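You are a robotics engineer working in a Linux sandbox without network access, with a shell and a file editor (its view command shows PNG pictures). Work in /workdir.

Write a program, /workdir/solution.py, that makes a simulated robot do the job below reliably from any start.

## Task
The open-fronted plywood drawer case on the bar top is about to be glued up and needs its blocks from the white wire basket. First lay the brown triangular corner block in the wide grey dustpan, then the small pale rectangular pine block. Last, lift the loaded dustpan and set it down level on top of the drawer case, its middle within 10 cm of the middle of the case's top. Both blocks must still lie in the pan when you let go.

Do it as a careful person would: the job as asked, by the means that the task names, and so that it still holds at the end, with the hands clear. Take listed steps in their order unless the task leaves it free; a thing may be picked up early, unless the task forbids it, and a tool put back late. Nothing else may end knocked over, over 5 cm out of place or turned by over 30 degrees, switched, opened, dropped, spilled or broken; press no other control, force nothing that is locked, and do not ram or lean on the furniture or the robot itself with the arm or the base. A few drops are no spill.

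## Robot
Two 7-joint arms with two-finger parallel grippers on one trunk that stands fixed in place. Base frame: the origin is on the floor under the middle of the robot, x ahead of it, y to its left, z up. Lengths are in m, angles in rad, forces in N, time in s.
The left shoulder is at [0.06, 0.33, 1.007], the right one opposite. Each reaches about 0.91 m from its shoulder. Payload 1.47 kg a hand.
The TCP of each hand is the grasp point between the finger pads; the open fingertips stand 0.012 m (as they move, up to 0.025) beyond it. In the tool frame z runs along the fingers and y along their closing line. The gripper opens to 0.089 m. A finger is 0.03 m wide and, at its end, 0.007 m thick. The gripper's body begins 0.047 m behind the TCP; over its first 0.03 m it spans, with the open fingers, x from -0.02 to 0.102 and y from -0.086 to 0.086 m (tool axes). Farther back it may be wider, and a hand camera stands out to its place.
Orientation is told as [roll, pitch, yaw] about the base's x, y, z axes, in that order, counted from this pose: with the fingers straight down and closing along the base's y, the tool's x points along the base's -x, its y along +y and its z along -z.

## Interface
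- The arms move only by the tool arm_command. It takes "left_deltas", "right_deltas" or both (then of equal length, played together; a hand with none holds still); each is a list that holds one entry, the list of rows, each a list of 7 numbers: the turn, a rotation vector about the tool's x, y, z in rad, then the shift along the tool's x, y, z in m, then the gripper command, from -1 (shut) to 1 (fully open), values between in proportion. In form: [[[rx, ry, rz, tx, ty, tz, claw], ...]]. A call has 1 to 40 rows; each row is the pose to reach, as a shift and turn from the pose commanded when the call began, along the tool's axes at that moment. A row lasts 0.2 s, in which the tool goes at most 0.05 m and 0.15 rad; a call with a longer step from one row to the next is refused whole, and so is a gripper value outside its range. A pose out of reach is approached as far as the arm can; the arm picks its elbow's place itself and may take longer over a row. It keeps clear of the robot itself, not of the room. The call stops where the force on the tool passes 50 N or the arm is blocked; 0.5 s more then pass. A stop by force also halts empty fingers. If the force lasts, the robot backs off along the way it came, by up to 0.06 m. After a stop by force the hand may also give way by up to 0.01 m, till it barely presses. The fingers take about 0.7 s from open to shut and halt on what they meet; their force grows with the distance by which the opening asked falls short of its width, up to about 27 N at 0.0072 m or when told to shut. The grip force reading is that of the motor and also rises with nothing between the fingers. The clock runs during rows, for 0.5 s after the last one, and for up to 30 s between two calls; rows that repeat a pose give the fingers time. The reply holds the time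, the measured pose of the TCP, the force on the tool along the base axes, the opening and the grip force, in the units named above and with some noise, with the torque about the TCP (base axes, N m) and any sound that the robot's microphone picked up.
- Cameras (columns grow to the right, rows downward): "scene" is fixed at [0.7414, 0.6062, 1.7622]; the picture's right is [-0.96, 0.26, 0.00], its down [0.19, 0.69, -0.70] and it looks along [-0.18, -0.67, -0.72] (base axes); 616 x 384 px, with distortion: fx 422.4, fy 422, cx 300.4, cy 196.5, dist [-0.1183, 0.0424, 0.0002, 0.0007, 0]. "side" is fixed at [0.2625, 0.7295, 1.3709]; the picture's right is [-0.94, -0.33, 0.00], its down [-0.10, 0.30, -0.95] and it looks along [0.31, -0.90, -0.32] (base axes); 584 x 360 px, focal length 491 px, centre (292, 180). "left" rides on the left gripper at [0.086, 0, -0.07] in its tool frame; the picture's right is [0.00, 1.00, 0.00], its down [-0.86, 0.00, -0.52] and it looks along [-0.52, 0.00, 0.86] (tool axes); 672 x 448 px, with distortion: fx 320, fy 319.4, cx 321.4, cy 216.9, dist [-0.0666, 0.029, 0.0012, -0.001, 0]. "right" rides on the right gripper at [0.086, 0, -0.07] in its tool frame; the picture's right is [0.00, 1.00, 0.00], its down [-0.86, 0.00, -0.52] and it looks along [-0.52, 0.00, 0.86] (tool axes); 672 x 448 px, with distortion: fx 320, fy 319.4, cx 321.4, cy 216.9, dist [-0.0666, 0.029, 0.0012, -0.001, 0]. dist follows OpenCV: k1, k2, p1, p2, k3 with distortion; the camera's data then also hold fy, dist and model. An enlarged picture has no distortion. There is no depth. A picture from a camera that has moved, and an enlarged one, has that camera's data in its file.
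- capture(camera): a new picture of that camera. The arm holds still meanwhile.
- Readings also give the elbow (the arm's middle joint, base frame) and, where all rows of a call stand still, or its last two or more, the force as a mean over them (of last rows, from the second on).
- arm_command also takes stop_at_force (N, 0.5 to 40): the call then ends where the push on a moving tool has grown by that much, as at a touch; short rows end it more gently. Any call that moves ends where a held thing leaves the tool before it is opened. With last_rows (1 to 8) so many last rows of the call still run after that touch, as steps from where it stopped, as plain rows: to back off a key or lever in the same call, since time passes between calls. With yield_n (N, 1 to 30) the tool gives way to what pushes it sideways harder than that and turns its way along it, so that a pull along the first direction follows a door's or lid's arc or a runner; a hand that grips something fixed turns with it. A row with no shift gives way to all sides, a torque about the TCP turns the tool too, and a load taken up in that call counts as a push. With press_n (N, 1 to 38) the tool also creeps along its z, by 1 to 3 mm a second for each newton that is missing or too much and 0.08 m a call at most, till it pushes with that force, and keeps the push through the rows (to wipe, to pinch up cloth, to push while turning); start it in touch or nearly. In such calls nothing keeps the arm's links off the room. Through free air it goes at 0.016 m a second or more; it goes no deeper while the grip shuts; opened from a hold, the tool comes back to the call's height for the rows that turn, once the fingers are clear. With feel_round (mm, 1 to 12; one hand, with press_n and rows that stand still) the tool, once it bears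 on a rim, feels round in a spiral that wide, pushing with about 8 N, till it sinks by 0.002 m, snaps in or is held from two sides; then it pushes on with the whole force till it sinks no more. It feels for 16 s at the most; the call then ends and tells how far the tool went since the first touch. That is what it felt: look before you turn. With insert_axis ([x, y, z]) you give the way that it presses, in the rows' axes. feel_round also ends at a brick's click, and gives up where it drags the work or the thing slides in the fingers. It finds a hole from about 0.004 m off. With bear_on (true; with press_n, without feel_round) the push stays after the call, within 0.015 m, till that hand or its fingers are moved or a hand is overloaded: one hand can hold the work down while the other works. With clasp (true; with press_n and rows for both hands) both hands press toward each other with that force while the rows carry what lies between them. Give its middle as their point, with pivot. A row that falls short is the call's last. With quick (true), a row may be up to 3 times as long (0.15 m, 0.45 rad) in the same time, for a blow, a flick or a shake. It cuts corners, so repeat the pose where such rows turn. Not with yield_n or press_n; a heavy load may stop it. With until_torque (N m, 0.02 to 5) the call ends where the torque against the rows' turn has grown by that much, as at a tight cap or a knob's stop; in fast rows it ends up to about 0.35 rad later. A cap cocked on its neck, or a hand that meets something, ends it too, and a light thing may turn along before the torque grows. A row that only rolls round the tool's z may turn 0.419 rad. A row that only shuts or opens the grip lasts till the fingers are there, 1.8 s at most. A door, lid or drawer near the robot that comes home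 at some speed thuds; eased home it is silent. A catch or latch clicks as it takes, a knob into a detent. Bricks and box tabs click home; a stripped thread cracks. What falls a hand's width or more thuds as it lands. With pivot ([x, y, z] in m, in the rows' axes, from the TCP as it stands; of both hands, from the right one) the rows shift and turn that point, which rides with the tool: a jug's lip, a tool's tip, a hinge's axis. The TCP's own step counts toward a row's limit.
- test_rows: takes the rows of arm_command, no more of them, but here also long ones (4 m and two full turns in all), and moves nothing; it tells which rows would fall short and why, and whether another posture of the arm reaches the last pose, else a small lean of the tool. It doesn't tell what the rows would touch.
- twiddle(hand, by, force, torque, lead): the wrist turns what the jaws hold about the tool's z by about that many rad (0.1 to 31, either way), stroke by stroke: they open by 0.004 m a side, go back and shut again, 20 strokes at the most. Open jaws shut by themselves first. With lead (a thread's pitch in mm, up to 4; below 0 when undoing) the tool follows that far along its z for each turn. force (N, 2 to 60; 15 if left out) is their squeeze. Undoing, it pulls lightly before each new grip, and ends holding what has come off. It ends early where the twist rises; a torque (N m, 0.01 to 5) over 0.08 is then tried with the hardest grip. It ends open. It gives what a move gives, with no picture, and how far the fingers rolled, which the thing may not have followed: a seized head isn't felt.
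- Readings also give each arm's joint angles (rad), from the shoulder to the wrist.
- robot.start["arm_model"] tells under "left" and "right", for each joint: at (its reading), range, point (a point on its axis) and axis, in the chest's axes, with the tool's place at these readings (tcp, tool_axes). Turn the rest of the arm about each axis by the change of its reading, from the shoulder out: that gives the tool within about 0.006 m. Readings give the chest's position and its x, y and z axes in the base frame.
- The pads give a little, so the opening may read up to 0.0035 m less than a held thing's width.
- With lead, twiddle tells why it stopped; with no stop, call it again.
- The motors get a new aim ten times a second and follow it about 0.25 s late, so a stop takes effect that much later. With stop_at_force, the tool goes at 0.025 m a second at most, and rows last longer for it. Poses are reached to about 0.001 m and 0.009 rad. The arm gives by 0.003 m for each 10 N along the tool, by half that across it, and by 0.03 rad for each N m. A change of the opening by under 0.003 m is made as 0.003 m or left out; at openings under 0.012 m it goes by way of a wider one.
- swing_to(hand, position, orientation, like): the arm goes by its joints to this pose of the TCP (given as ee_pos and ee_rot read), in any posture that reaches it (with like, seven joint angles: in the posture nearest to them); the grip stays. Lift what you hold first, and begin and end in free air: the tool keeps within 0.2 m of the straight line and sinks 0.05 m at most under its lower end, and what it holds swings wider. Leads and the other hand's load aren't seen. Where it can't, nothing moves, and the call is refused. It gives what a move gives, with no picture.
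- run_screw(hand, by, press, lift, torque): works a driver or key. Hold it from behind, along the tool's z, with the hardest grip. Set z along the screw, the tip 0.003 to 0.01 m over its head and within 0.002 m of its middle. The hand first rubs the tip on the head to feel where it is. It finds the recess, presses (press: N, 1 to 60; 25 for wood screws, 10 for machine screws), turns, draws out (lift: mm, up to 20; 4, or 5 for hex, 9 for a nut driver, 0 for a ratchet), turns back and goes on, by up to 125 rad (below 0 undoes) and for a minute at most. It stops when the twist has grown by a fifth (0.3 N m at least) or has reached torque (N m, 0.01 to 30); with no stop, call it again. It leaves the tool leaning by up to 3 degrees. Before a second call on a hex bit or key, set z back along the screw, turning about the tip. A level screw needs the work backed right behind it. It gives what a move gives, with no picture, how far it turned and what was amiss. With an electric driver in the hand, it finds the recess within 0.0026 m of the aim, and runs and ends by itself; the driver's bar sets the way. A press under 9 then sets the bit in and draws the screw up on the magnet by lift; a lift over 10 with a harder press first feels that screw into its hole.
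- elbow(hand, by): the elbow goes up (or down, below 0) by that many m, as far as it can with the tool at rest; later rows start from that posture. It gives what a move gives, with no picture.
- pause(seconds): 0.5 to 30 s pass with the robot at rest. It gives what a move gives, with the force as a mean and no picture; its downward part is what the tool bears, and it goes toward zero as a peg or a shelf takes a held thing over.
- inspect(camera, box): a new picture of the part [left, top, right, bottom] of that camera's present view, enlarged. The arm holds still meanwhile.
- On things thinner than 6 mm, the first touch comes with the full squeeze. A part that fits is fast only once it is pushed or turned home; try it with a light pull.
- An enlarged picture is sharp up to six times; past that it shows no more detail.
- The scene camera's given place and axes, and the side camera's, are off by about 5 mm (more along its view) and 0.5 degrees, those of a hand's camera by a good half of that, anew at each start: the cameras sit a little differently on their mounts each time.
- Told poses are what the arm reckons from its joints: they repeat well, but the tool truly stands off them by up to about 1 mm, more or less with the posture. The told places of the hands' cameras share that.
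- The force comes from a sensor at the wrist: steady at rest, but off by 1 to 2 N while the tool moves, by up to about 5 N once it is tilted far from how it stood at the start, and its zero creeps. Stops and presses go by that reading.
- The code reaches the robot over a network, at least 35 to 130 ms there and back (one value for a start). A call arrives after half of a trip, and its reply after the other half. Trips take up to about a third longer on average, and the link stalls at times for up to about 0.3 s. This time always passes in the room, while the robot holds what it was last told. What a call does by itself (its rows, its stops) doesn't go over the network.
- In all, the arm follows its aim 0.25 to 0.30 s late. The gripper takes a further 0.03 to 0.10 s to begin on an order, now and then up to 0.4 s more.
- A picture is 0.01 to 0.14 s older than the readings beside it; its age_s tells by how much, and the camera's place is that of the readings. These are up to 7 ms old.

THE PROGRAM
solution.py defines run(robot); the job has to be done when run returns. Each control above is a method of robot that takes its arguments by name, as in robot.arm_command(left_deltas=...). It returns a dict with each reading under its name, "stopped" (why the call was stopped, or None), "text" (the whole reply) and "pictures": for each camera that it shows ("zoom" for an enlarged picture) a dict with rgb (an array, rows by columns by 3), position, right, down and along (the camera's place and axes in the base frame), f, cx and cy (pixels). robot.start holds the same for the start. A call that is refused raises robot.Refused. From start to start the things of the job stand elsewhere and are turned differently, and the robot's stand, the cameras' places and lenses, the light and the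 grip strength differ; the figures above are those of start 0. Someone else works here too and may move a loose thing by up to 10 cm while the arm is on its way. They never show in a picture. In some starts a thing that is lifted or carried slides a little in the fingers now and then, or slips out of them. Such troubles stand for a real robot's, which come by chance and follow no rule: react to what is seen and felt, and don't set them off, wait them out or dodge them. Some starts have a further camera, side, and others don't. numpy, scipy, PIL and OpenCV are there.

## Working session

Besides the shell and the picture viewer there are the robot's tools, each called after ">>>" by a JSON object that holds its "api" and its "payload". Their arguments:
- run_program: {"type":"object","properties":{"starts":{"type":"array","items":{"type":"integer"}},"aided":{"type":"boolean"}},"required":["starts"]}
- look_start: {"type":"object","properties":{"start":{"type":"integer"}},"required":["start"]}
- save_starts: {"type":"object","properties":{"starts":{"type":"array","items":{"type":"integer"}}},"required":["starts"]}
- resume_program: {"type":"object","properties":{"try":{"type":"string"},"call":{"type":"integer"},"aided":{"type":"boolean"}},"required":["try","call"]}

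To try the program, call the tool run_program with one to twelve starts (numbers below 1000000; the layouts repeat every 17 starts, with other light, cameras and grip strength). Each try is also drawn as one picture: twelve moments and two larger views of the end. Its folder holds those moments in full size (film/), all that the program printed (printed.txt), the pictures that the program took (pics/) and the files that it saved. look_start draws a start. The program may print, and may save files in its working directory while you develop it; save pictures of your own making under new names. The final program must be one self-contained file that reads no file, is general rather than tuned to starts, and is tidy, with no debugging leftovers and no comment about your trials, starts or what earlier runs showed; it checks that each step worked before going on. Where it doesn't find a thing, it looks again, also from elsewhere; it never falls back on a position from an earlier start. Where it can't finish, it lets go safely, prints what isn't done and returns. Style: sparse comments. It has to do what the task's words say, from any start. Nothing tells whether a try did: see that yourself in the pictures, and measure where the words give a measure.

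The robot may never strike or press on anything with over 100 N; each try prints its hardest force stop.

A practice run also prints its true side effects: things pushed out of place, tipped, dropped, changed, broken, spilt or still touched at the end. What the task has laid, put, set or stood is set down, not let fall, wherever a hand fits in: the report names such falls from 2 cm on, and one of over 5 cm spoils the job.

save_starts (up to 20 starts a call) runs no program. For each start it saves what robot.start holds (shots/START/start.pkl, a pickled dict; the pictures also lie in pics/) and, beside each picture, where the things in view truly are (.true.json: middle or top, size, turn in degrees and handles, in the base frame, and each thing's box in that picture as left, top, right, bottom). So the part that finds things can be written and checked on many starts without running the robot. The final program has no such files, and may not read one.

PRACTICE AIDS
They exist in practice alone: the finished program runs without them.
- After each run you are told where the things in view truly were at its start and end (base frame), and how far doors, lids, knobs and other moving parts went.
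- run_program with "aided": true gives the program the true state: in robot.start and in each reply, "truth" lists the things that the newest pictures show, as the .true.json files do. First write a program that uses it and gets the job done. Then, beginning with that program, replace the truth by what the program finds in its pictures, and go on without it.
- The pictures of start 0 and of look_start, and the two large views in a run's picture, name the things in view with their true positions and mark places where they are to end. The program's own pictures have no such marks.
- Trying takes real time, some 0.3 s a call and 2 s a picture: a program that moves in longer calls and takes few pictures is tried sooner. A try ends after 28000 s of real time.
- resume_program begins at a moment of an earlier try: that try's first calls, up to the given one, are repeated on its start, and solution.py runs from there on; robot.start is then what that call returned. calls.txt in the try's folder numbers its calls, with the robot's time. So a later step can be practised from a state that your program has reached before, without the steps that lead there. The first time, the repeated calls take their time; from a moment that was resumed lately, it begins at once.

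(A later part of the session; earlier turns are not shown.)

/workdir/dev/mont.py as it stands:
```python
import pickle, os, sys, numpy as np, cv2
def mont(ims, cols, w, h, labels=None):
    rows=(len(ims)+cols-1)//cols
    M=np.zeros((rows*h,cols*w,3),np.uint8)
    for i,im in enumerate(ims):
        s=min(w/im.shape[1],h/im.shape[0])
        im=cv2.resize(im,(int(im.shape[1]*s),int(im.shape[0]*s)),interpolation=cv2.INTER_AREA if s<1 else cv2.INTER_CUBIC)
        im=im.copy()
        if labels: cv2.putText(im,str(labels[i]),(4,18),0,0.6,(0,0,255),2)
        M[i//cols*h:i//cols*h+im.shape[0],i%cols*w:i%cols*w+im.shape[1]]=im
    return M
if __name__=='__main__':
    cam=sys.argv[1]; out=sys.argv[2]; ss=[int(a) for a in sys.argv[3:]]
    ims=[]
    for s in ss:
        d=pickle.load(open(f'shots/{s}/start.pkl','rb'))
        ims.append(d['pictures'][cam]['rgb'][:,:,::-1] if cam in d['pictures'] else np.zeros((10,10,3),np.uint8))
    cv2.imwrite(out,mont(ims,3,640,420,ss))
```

View /workdir/dev/m1.png

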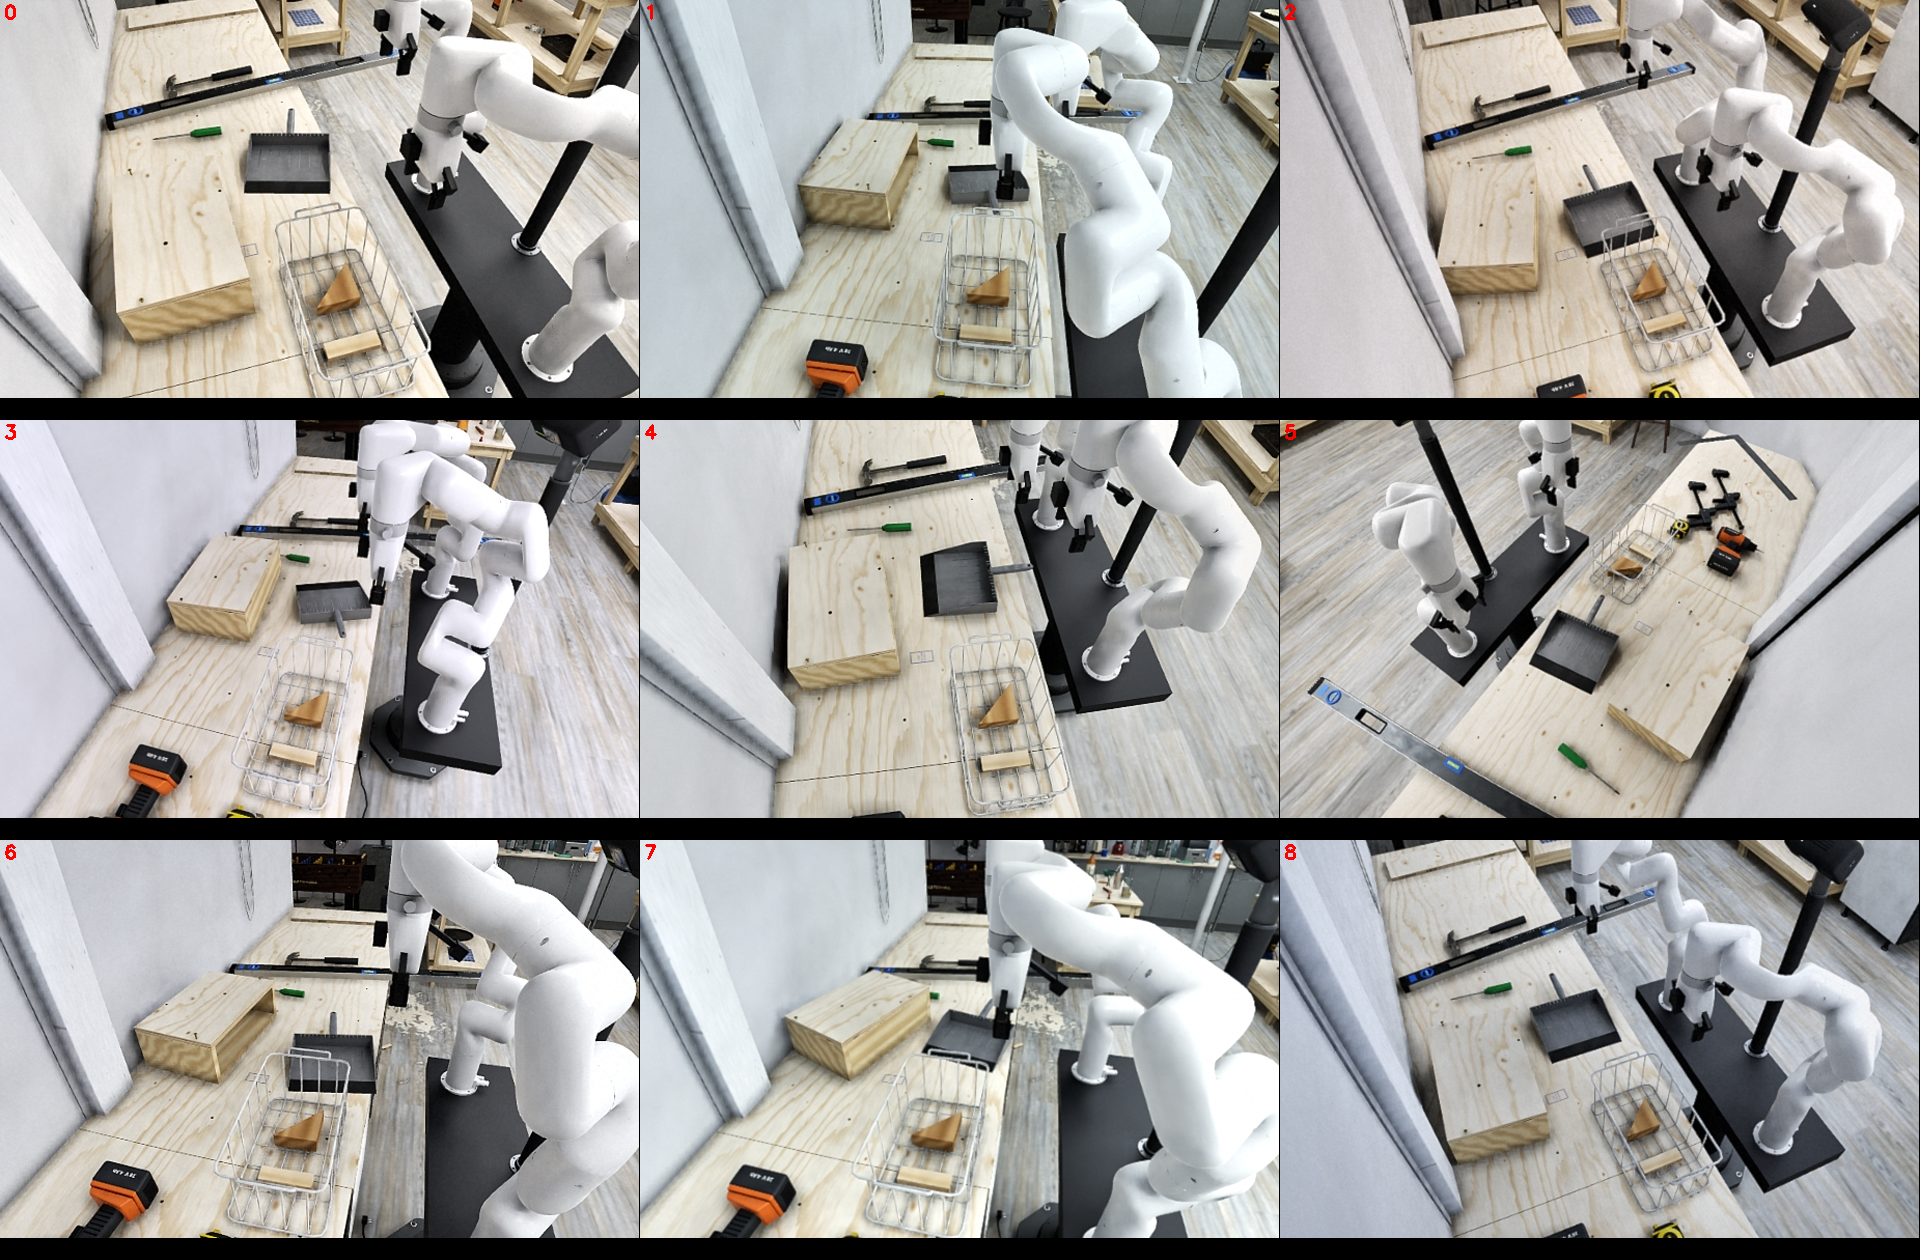

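View /workdir/dev/m2.png

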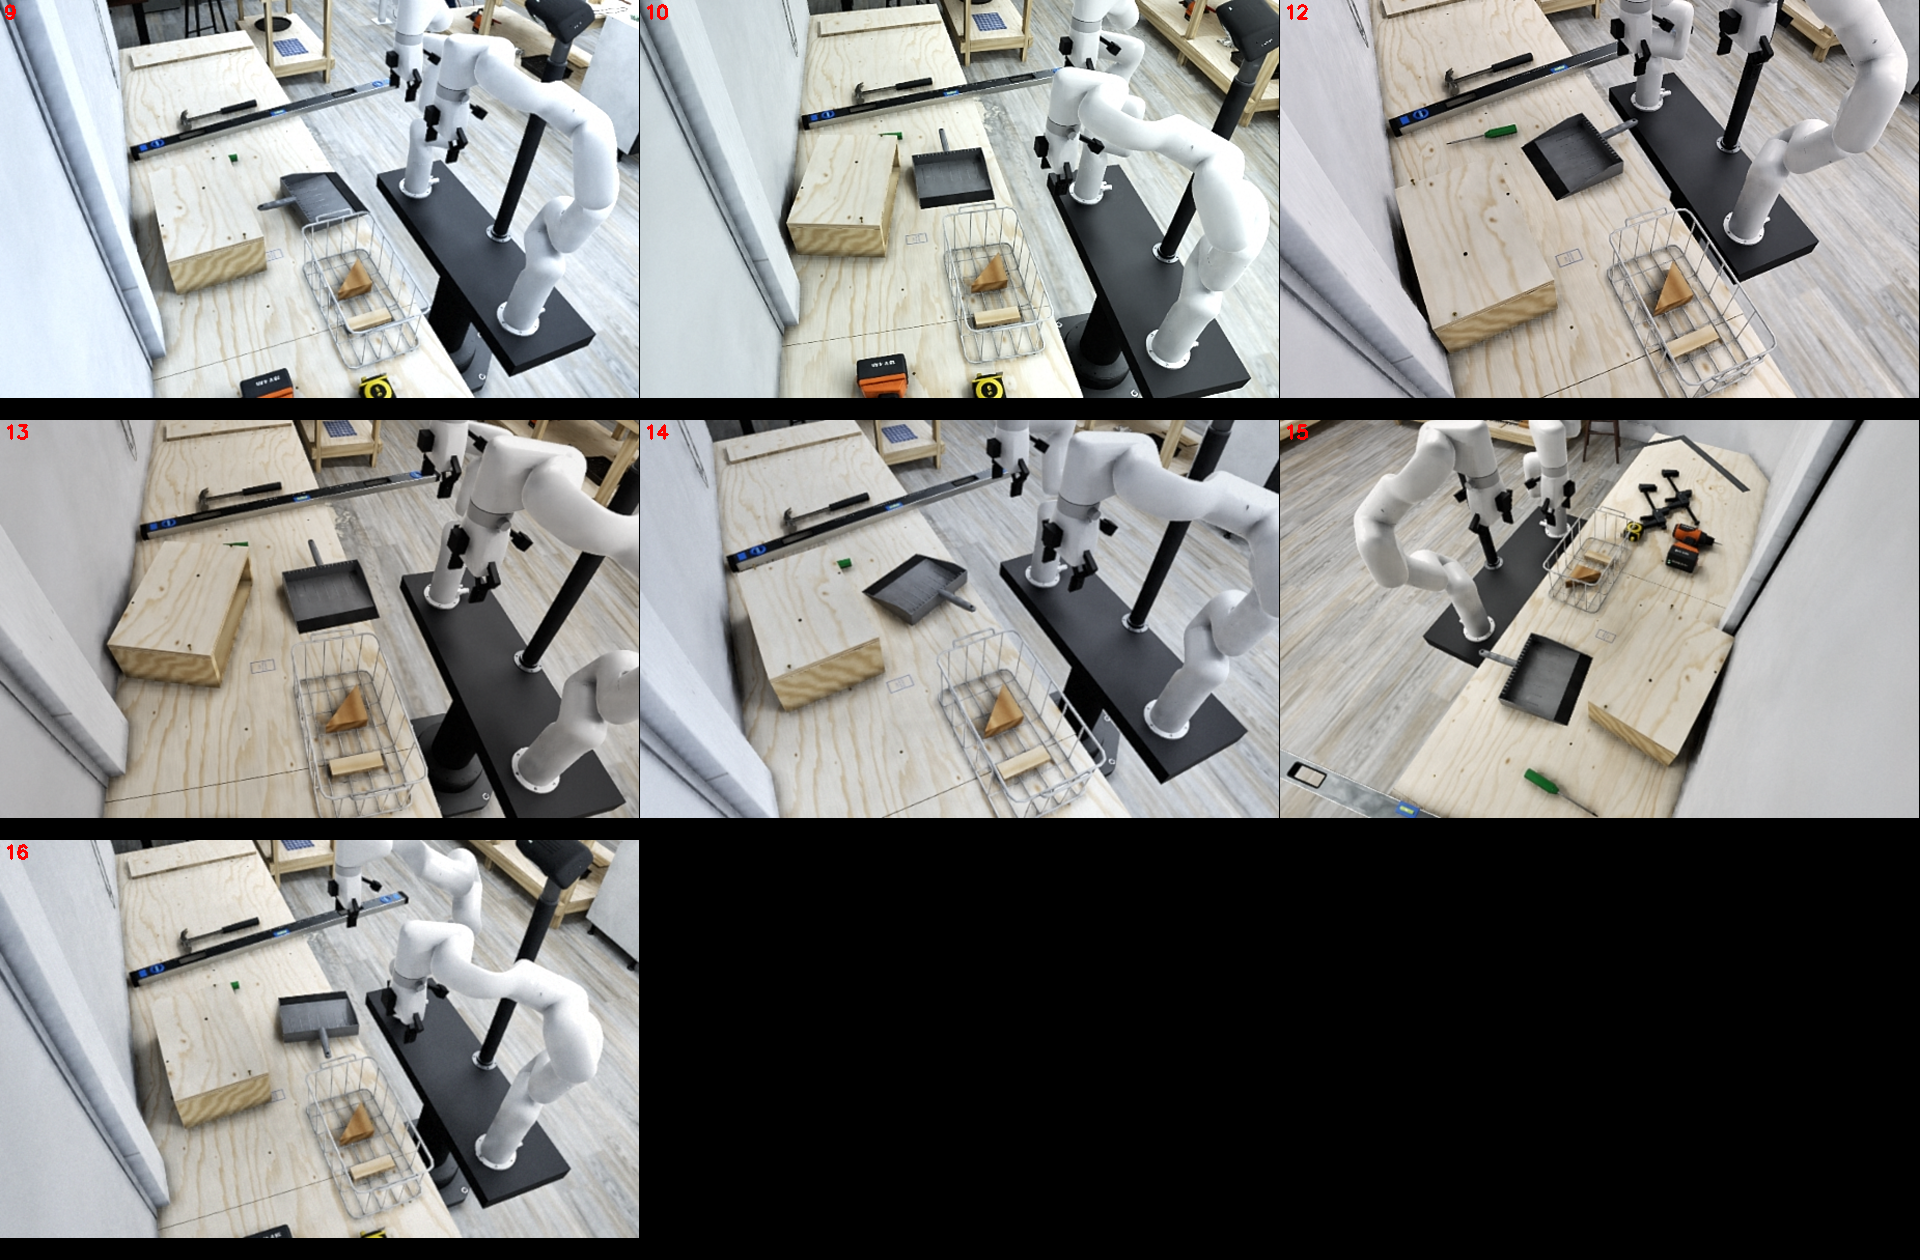

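```bash
cd /workdir; python3 dev/mont.py right dev/m1.png 1 2 3 4 5 9 12 15 16; python3 dev/mont.py left dev/m2.png 1 2 3 4 5 9 12 15 16; cat shots/16/pics/*.true.json | tr '}' '\n' | grep screw
```

```text
, {"name": "started screw", "centre": [0.73, 0.023, 1.051], "moves": "slides", "axis": [0.0, 0.0, -1.0], "now": 0.0001, "shut_open": [0.0, 0.016], "box": [234, 391, 242, 405]
, {"name": "started screw", "centre": [0.73, 0.023, 1.051], "moves": "slides", "axis": [0.0, 0.0, -1.0], "now": 0.0001, "shut_open": [0.0, 0.016]
, {"name": "started screw", "centre": [0.73, 0.023, 1.051], "moves": "slides", "axis": [0.0, 0.0, -1.0], "now": 0.0001, "shut_open": [0.0, 0.016]
, {"name": "started screw", "centre": [0.73, 0.023, 1.051], "moves": "slides", "axis": [0.0, 0.0, -1.0], "now": 0.0001, "shut_open": [0.0, 0.016]
```

View /workdir/dev/m1.png

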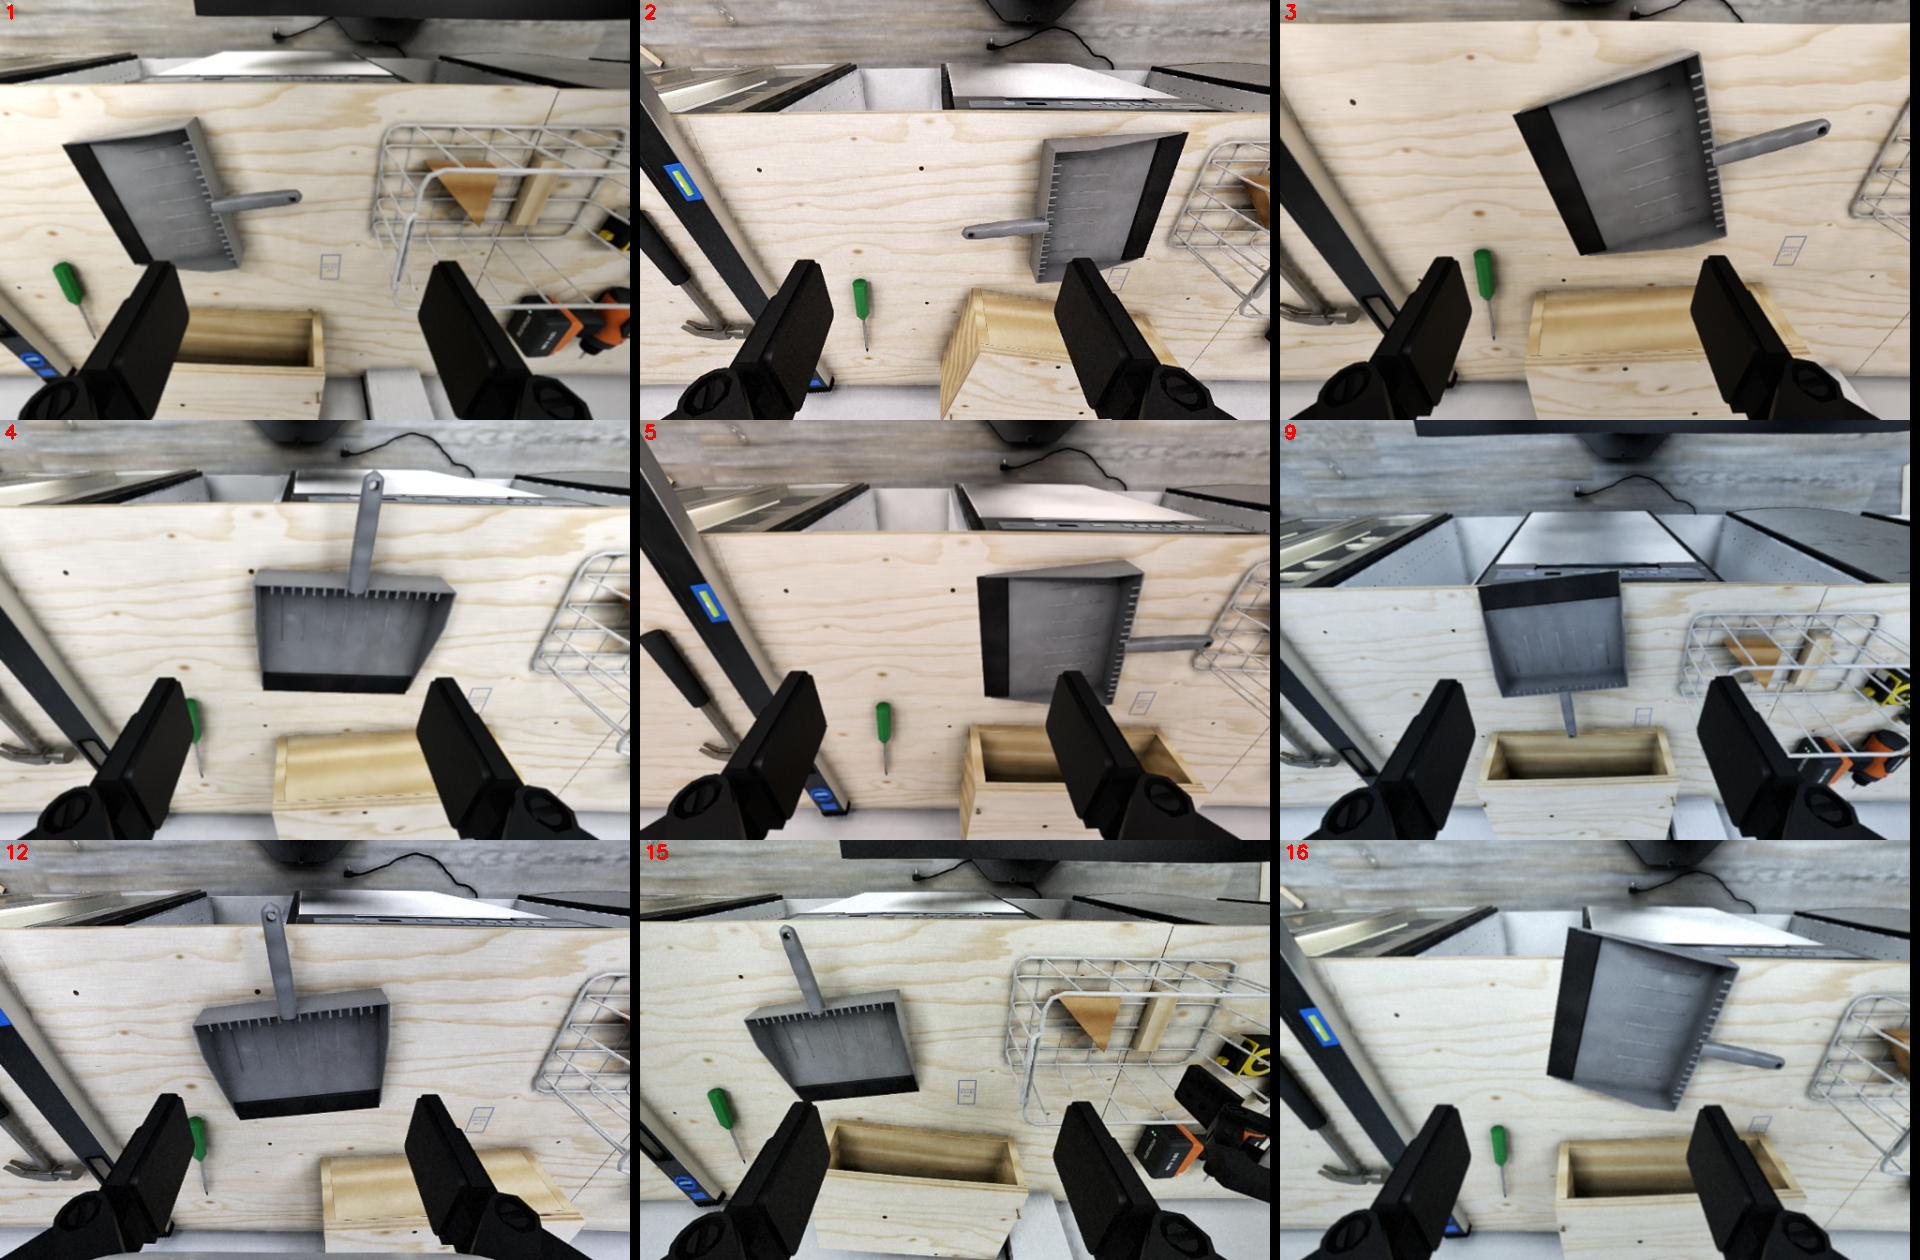

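View /workdir/dev/m2.png

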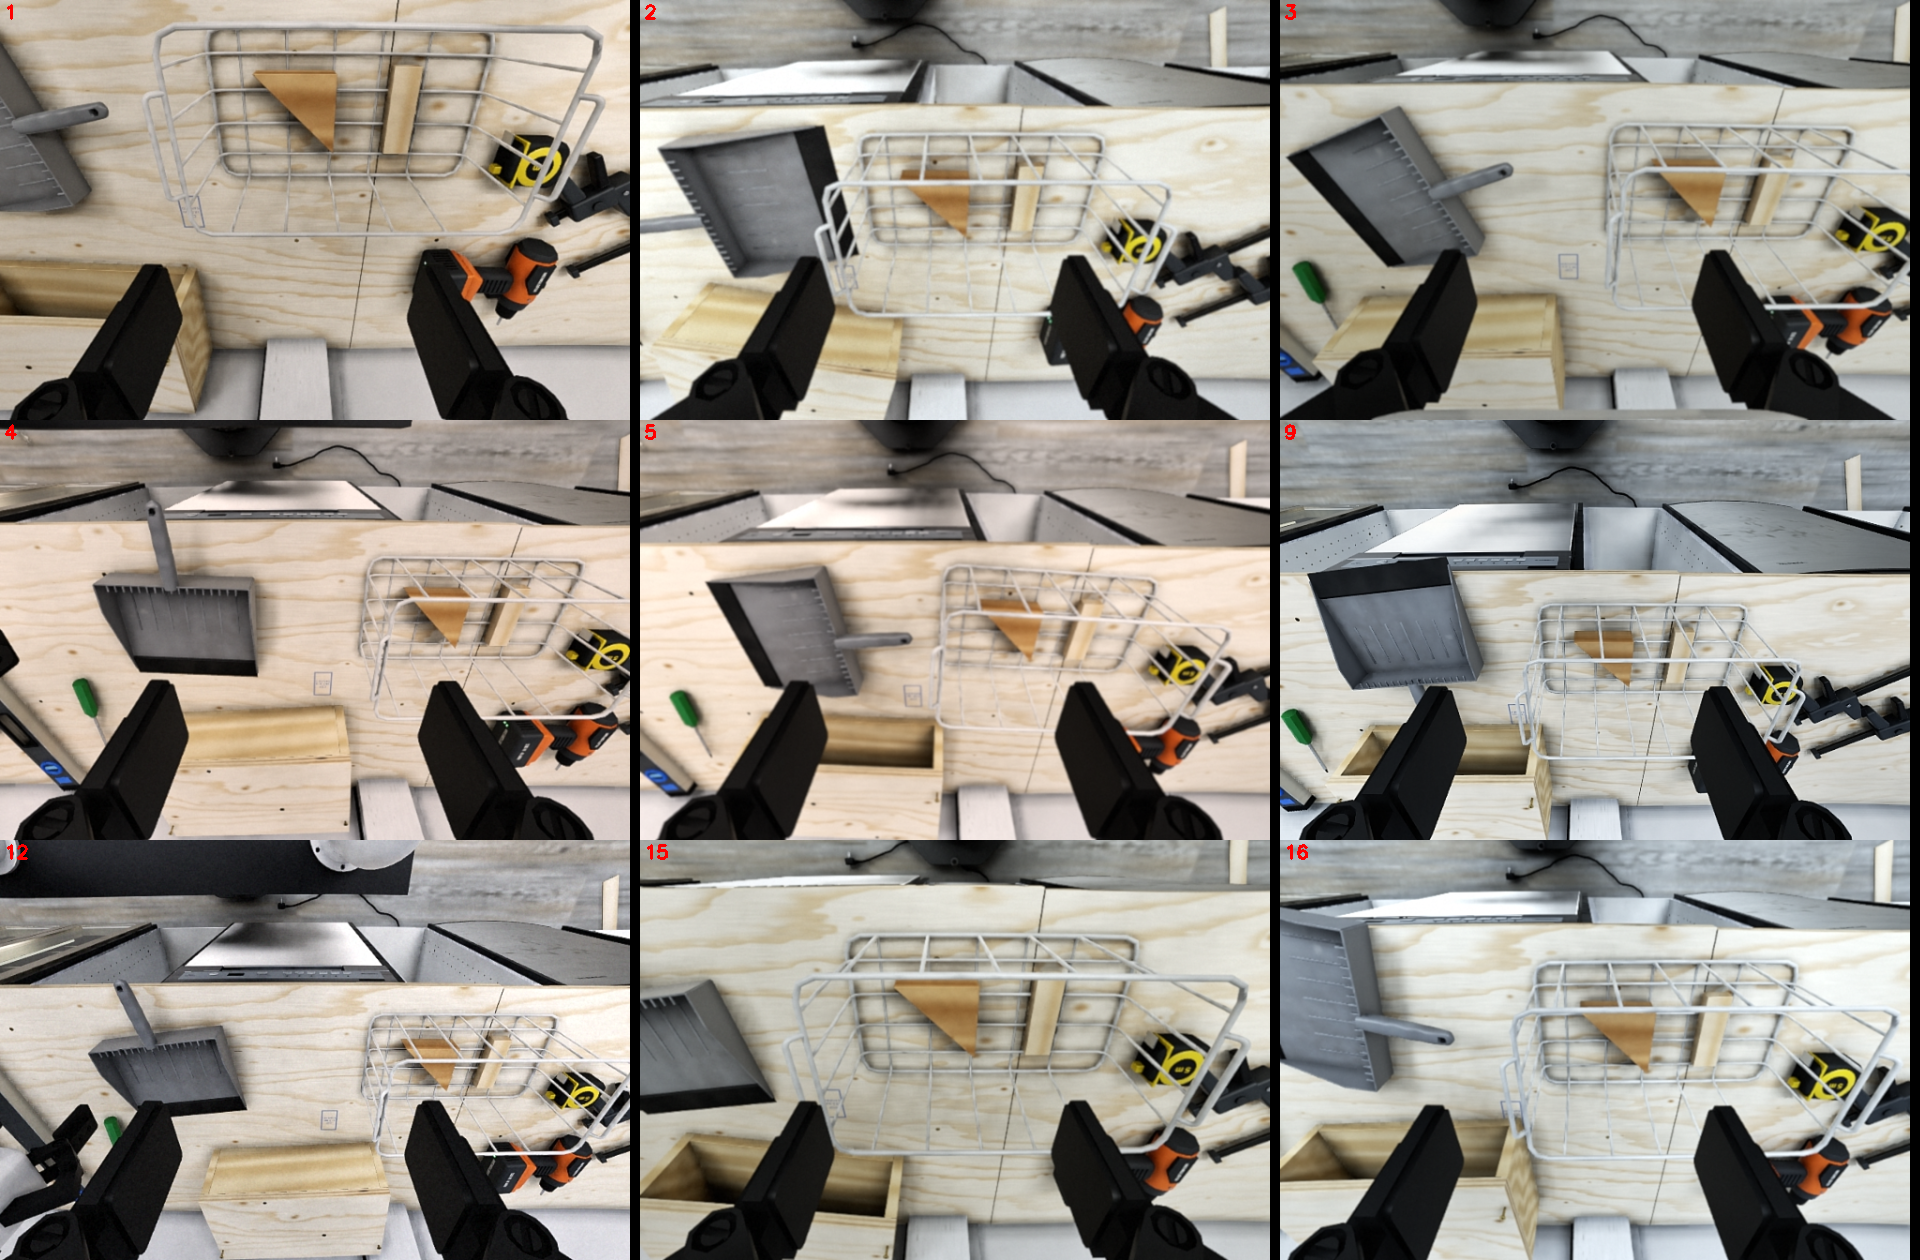

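```bash
cd /workdir; cat > dev/base.py <<'E'
import pickle, numpy as np, cv2
from scipy.spatial.transform import Rotation as Rot
DOWN=np.diag([-1.,1,-1])
class B:
    def __init__(s,robot):
        s.r=robot; s.st=robot.start; s.n=0; s.claw={'left':1.,'right':1.}; s.log=[]
    def pose(s,h):
        return np.array(s.st[h+'_ee_pos']), Rot.from_euler('xyz',s.st[h+'_ee_rot']).as_matrix()@DOWN
    def take(s,r):
        if 'left_ee_pos' in r or 'right_ee_pos' in r: s.st={**s.st,**r}
        return r
    def rows(s,h,way,step=0.04,turn=0.12):
        p0,R0=s.pose(h); rows=[]; p,R=p0,R0
        for q,Q in way:
            q=np.array(q,float); rv=Rot.from_matrix(R.T@Q).as_rotvec()
            n=int(max(1,np.ceil(max(np.linalg.norm(q-p)/step,np.linalg.norm(rv)/turn))))
            for i in range(1,n+1):
                pi=p+(q-p)*i/n; Ri=R@Rot.from_rotvec(rv*i/n).as_matrix()
                rows.append([*Rot.from_matrix(R0.T@Ri).as_rotvec(),*(R0.T@(pi-p0)),s.claw[h]])
            p,R=q,Q
        return [[float(v) for v in r] for r in rows]
    def go(s,h,way,step=0.04,turn=0.12,hold=0,**k):
        rows=s.rows(h,way,step,turn); rows+= [rows[-1]]*hold
        r=s.take(s.r.arm_command(**{h+'_deltas':[rows]},**k))
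        p,R=s.pose(h)
        print('go',h,np.round(way[-1][0],3),'->',p,'angerr',round(np.linalg.norm(Rot.from_matrix(R.T@way[-1][1]).as_rotvec()),3),r['stopped'],'t',r['t'],'q',r[h+'_joint angles'],'F',r[h+'_contact_force'],'T',r[h+'_wrist_torque'],'gap',r[h+'_finger_gap'],r[h+'_gripper_force'],list(r.get('pictures',{})))
        return r
    def grip(s,h,c):
        s.claw[h]=c
        r=s.take(s.r.arm_command(**{h+'_deltas':[[[0,0,0,0,0,0,c]]]}))
        print('grip',r[h+'_finger_gap'],r[h+'_gripper_force'],r[h+'_contact_force'],r['stopped'],r['t'])
        return r
    def save(s,r,name):
        pickle.dump(r,open(f'{name}.pkl','wb'))
    def cap(s,cam,name):
        r=s.take(s.r.capture(camera=cam)); s.save(r,name); return r
    def zoom(s,cam,box,name):
        r=s.take(s.r.inspect(camera=cam,box=[int(b) for b in box])); s.save(r,name); return r
def ori(yaw,tilt=0,roll=0):
    # yaw: heading of the camera side (deg); tilt: fingers point toward the camera side
    return Rot.from_euler('ZYX',[yaw,-tilt,roll],degrees=True).as_matrix()@np.diag([1.,-1,-1])
E
cat > dev/e1.py <<'E'
def run(robot):
    b=B(robot)
    r=b.zoom('side',[320,0,480,180],'z_side'); print(r['text']); print({k:(v if k!='rgb' else v.shape) for k,v in r['pictures']['zoom'].items()})
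    b.zoom('scene',[370,60,500,220],'z_scene')
    r=b.cap('left','c0'); print(r['text'], list(r.keys()))
    rows=b.rows('left',[([0.45,0.16,1.2],ori(-90)),([0.5,0.16,1.2],ori(0)),([0.9,0.16,1.2],ori(0))],step=1,turn=2)
    r=robot.test_rows(left_deltas=[rows]); print(r)
    r=b.go('left',[([0.45,0.2,1.22],ori(-90))]); print(r['text'])
    b.zoom('side',[200,0,480,200],'z_side2')
    b.cap('left','c1')
    b.go('left',[([0.50,0.16,1.2],ori(0,15))])
    b.cap('left','c2')
    b.zoom('left',[100,0,572,330],'c2z')
    b.zoom('side',[150,0,430,200],'z_side3')
    b.go('right',[([0.42,-0.35,1.2],ori(90)),([0.47,-0.42,1.15],ori(0,15))])
    b.cap('right','r1')
    b.zoom('right',[100,0,572,330],'r1z')
    b.go('right',[([0.42,-0.42,1.05],ori(0,45))])
    b.cap('right','r2')
    b.zoom('right',[100,100,572,400],'r2z')
    b.go('right',[([0.55,-0.2,1.3],ori(20,45))])
    b.cap('right','r3')
    b.zoom('scene',[200,100,360,200],'z_scene_pan')
    b.zoom('side',[250,150,410,250],'z_side_pan')
    b.zoom('side',[70,170,350,360],'z_side_basket')
    b.zoom('scene',[90,140,270,340],'z_scene_case')
E
cat dev/base.py dev/e1.py > solution.py
```

```text
(no output)
```

>>> {"api": "run_program", "payload": {"starts": [0], "aided": true}}

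```text
start 0: the program ran to its end; ended at 18 s after 23 calls; force stops 0; side effects: none; picture: runs/002_start0/film.png
truly, at the start (base frame, m): corner block middle [0.55, 0.09, 0.92], turned -90.0 degrees; dustpan middle [0.523, -0.42, 0.927], turned 74.0 degrees; pine block middle [0.55, 0.23, 0.91], turned 0.0 degrees; plywood drawer case middle [0.867, -0.101, 0.965], turned 93.0 degrees; freezer basket middle [0.55, 0.16, 0.98], turned 0.0 degrees; heavy program button middle [0.4, -0.058, 0.815], slid to -0.0 (shut 0.0, open 0.002); normal program button middle [0.4, -0.081, 0.815], slid to -0.0 (shut 0.0, open 0.002); eco program button middle [0.4, -0.105, 0.815], slid to -0.0 (shut 0.0, open 0.002); glass program button middle [0.4, -0.128, 0.815], slid to -0.0 (shut 0.0, open 0.002)
truly, at the end (base frame, m): corner block middle [0.55, 0.09, 0.92], turned -90.0 degrees; dustpan middle [0.523, -0.42, 0.927], turned 74.0 degrees; pine block middle [0.55, 0.23, 0.91], turned 0.0 degrees; plywood drawer case middle [0.867, -0.101, 0.965], turned 93.0 degrees; freezer basket middle [0.55, 0.16, 0.98], turned 0.0 degrees; started nail middle [0.75, -0.168, 1.035], slid to 0.02 (shut 0.0, open 0.02); tape hook middle [0.583, 0.388, 0.917], slid to -0.0 (shut 0.0, open 0.6); tape measure lock middle [0.63, 0.384, 0.917], slid to 0.0 (shut 0.0, open 0.013); tape measure middle [0.618, 0.431, 0.917], turned -90.0 degrees
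truly, parts that move: heavy program button slides from 0 (shut) to 2 (open) mm: -0 at the start, -0 to -0 on the way, -0 at the end; normal program button slides from 0 (shut) to 2 (open) mm: -0 at the start, -0 to -0 on the way, -0 at the end; eco program button slides from 0 (shut) to 2 (open) mm: -0 at the start, -0 to -0 on the way, -0 at the end; glass program button slides from 0 (shut) to 2 (open) mm: -0 at the start, -0 to -0 on the way, -0 at the end; tape hook slides from 0 (shut) to 600 (open) mm: -0 at the start, -0 to -0 on the way, -0 at the end; tape measure lock slides from 0 (shut) to 13 (open) mm: 0 at the start, 0 to 0 on the way, 0 at the end; dishwasher start button slides from 0 (shut) to 2 (open) mm: -0 at the start, -0 to -0 on the way, -0 at the end; cancel button slides from 0 (shut) to 2 (open) mm: -0 at the start, -0 to -0 on the way, -0 at the end
button', 'centre': [0.4, -0.058, 0.815], 'handles': [[0.399, -0.058, 0.815]], 'moves': 'slides', 'axis': [1.0, 0.0, 0.0], 'now': -0.0, 'shut_open': [0.0, 0.002]}, {'name': 'normal program button', 'centre': [0.4, -0.081, 0.815], 'handles': [[0.399, -0.081, 0.815]], 'moves': 'slides', 'axis': [1.0, 0.0, 0.0], 'now': -0.0, 'shut_open': [0.0, 0.002]}, {'name': 'eco program button', 'centre': [0.4, -0.105, 0.815], 'handles': [[0.399, -0.105, 0.815]], 'moves': 'slides', 'axis': [1.0, 0.0, 0.0], 'now': -0.0, 'shut_open': [0.0, 0.002]}, {'name': 'glass program button', 'centre': [0.4, -0.128, 0.815], 'handles': [[0.399, -0.128, 0.815]], 'moves': 'slides', 'axis': [1.0, 0.0, 0.0], 'now': -0.0, 'shut_open': [0.0, 0.002]}], 'pictures': {}}
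go left [0.45 0.2  1.22] -> [0.4502 0.1999 1.2196] angerr 0.003 None t 3.6 q [0.447, -0.099, -0.115, 1.412, -0.007, 1.827, -1.241] F [-0.1, 0.0, -0.5] T [0.0, -0.02, 0.0] gap 0.0887 0.1 []
t: 3.6
left_ee_pos: [0.4502, 0.1999, 1.2196]
left_ee_rot: [0.0, 0.003, 1.571]
left_contact_force: [-0.1, 0.0, -0.5]
left_wrist_torque: [0.0, -0.02, 0.0]
left_finger_gap: 0.0887
left_gripper_force: 0.1
left_joint angles: [0.447, -0.099, -0.115, 1.412, -0.007, 1.827, -1.241]
left_elbow: [0.083, 0.326, 1.3039]
right_ee_pos: [0.301, -0.25, 1.2667]
right_ee_rot: [0.0, 0.0, 0.0]
right_contact_force: [-0.1, -0.3, -0.1]
right_wrist_torque: [0.04, -0.02, 0.0]
right_finger_gap: 0.0887
right_gripper_force: 0.0
right_joint angles: [1.311, -0.623, -0.454, 1.578, -0.304, 2.117, -2.37]
right_elbow: [0.0481, -0.464, 1.273]
left joints allow a turn about the tool's z of: [1.745, -4.189]
chest position: [0.0, -0.0001, 1.0068]
chest axes: [[1.0, 0.0, 0.0], [0.0, 1.0, 0.0001], [0.0, -0.0001, 1.0]]
go left [0.5  0.16 1.2 ] -> [0.4997 0.1604 1.2005] angerr 0.004 None t 7.1 q [0.365, -0.154, 0.052, 1.609, -0.103, 1.445, 0.419] F [-0.7, 0.2, 0.2] T [-0.01, -0.09, -0.01] gap 0.0887 0.0 []
go right [ 0.47 -0.42  1.15] -> [ 0.4706 -0.4198  1.1494] angerr 0.005 None t 13.4 q [0.449, -0.454, -0.52, 1.962, -0.213, 1.321, -0.024] F [-0.2, 0.1, 0.3] T [-0.02, -0.02, 0.0] gap 0.0887 0.2 []
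go right [ 0.42 -0.42  1.05] -> [ 0.4201 -0.4201  1.0509] angerr 0.005 None t 15.1 q [0.192, -1.026, -0.539, 2.834, -0.517, 0.508, 0.056] F [-0.8, 0.4, 0.5] T [-0.05, -0.01, -0.02] gap 0.0887 0.1 []
go right [ 0.55 -0.2   1.3 ] -> [ 0.5498 -0.2007  1.3005] angerr 0.004 None t 17.6 q [0.716, -0.379, -0.361, 1.785, -0.14, 0.929, 0.014] F [-0.2, -0.1, 0.5] T [-0.03, 0.03, 0.0] gap 0.0887 0.2 []
```

```bash
cd /workdir; ls runs/002_start0 runs/002_start0/pics; cat runs/002_start0/calls.txt | cut -c1-200; cut -c1-900 runs/002_start0/printed.txt | grep -v "^left_\|^right_\|^chest" | head -40
```

```text
runs/002_start0:
c0.pkl
c1.pkl
c2.pkl
c2z.pkl
calls.txt
film
film.png
pics
printed.txt
r1.pkl
r1z.pkl
r2.pkl
r2z.pkl
r3.pkl
solution.py
z_scene.pkl
z_scene_case.pkl
z_scene_pan.pkl
z_side.pkl
z_side2.pkl
z_side3.pkl
z_side_basket.pkl
z_side_pan.pkl

runs/002_start0/pics:
000_left.json
000_left.png
000_right.json
000_right.png
000_scene.json
000_scene.png
000_side.json
000_side.png
001_zoom.json
001_zoom.png
002_zoom.json
002_zoom.png
003_left.json
003_left.png
006_zoom.json
006_zoom.png
007_left.json
007_left.png
010_left.json
010_left.png
011_zoom.json
011_zoom.png
012_zoom.json
012_zoom.png
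015_right.json
015_right.png
016_zoom.json
016_zoom.png
018_right.json
018_right.png
019_zoom.json
019_zoom.png
021_right.json
021_right.png
022_zoom.json
022_zoom.png
023_zoom.json
023_zoom.png
024_zoom.json
024_zoom.png
025_zoom.json
025_zoom.png
1 0.1 s inspect
2 0.1 s inspect
3 0.2 s capture
4 0.2 s test_rows
5 3.6 s arm_command
6 3.7 s inspect
7 3.7 s capture
8 7.1 s arm_command
9 7.2 s capture
10 7.2 s inspect
11 7.3 s inspect
12 13.4 s arm_command
13 13.5 s capture
14 13.6 s inspect
15 15.1 s arm_command
16 15.2 s capture
17 15.2 s inspect
18 17.6 s arm_command
19 17.7 s capture
20 17.7 s inspect
21 17.8 s inspect
22 17.9 s inspect
23 17.9 s inspect
2.00 times; it has an f, cx and cy of its own
{'position': array([0.2625, 0.7295, 1.3709]), 'right': array([-0.9442, -0.3295,  0.    ]), 'down': array([-0.104 ,  0.298 , -0.9489]), 'along': array([ 0.3127, -0.8959, -0.3157]), 'f': 982.8, 'cx': 76.0, 'cy': 360.0, 'age_s': 0.091, 'rgb': (360, 584, 3)}
taken ['stopped', 'text', 'taken', 'truth', 'pictures']
{'stopped': None, 'text': 'left hand would fall short: row 2, 3 (row 2: joint 7 at its end (1 is at the shoulder); short by 0.022 m and 2.007 rad; no clear posture reaches the last pose from here)', 'left hand would fall short': 'row 2, 3 (row 2: joint 7 at its end (1 is at the shoulder); short by 0.022 m and 2.007 rad; no clear posture reaches the last pose from here)', 'truth': [{'name': 'corner block', 'centre': [0.55, 0.09, 0.92], 'size': [0.1, 0.1, 0.038], 'yaw': -90.0, 'tilt': 0, 'foot_top_z': [0.901, 0.939]}, {'name': 'dustpan', 'centre': [0.523, -0.42, 0.927], 'size': [0.343, 0.245, 0.064], 'yaw': 74.0, 'tilt': 0, 'foot_top_z': [0.895, 0.959], 'handles': [[0.489, -0.533, 0.944]]}, {'name': 'pine block', 'centre': [0.55, 0.23, 0.91], 'size': [0.115, 0.035, 0.019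], 'yaw': 0.0, 'tilt': 0, 'foot_top_z': [0.901, 0.92]}, {'name': 'plywood drawer case', 'centre': [0.867, -0.101, 0.965],
go left [0.45 0.2  1.22] -> [0.4502 0.1999 1.2196] angerr 0.003 None t 3.6 q [0.447, -0.099, -0.115, 1.412, -0.007, 1.827, -1.241] F [-0.1, 0.0, -0.5] T [0.0, -0.02, 0.0] gap 0.0887 0.1 []
t: 3.6
left joints allow a turn about the tool's z of: [1.745, -4.189]
go left [0.5  0.16 1.2 ] -> [0.4997 0.1604 1.2005] angerr 0.004 None t 7.1 q [0.365, -0.154, 0.052, 1.609, -0.103, 1.445, 0.419] F [-0.7, 0.2, 0.2] T [-0.01, -0.09, -0.01] gap 0.0887 0.0 []
go right [ 0.47 -0.42  1.15] -> [ 0.4706 -0.4198  1.1494] angerr 0.005 None t 13.4 q [0.449, -0.454, -0.52, 1.962, -0.213, 1.321, -0.024] F [-0.2, 0.1, 0.3] T [-0.02, -0.02, 0.0] gap 0.0887 0.2 []
go right [ 0.42 -0.42  1.05] -> [ 0.4201 -0.4201  1.0509] angerr 0.005 None t 15.1 q [0.192, -1.026, -0.539, 2.834, -0.517, 0.508, 0.056] F [-0.8, 0.4, 0.5] T [-0.05, -0.01, -0.02] gap 0.0887 0.1 []
go right [ 0.55 -0.2   1.3 ] -> [ 0.5498 -0.2007  1.3005] angerr 0.004 None t 17.6 q [0.716, -0.379, -0.361, 1.785, -0.14, 0.929, 0.014] F [-0.2, -0.1, 0.5] T [-0.03, 0.03, 0.0] gap 0.0887 0.2 []
```

```bash
cd /workdir; cat > dev/mm.py <<'E'
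import sys, cv2
sys.path.insert(0,'/workdir/dev')
from mont import mont
cols=int(sys.argv[1]); w=int(sys.argv[2]); h=int(sys.argv[3]); fs=sys.argv[4:]
cv2.imwrite('/workdir/dev/m1.png',mont([cv2.imread(f) for f in fs],cols,w,h,[f.split('/')[-1][:-4] for f in fs]))
E
cd runs/002_start0/pics; python3 ../../../dev/mm.py 3 660 440 001_zoom.png 002_zoom.png 006_zoom.png 012_zoom.png 022_zoom.png 023_zoom.png 024_zoom.png 025_zoom.png 021_right.png; cp ../../../dev/m1.png ../../../dev/m2.png;  python3 ../../../dev/mm.py 3 660 440 007_left.png 010_left.png 011_zoom.png 015_right.png 016_zoom.png 019_zoom.png
```

```text
(no output)
```

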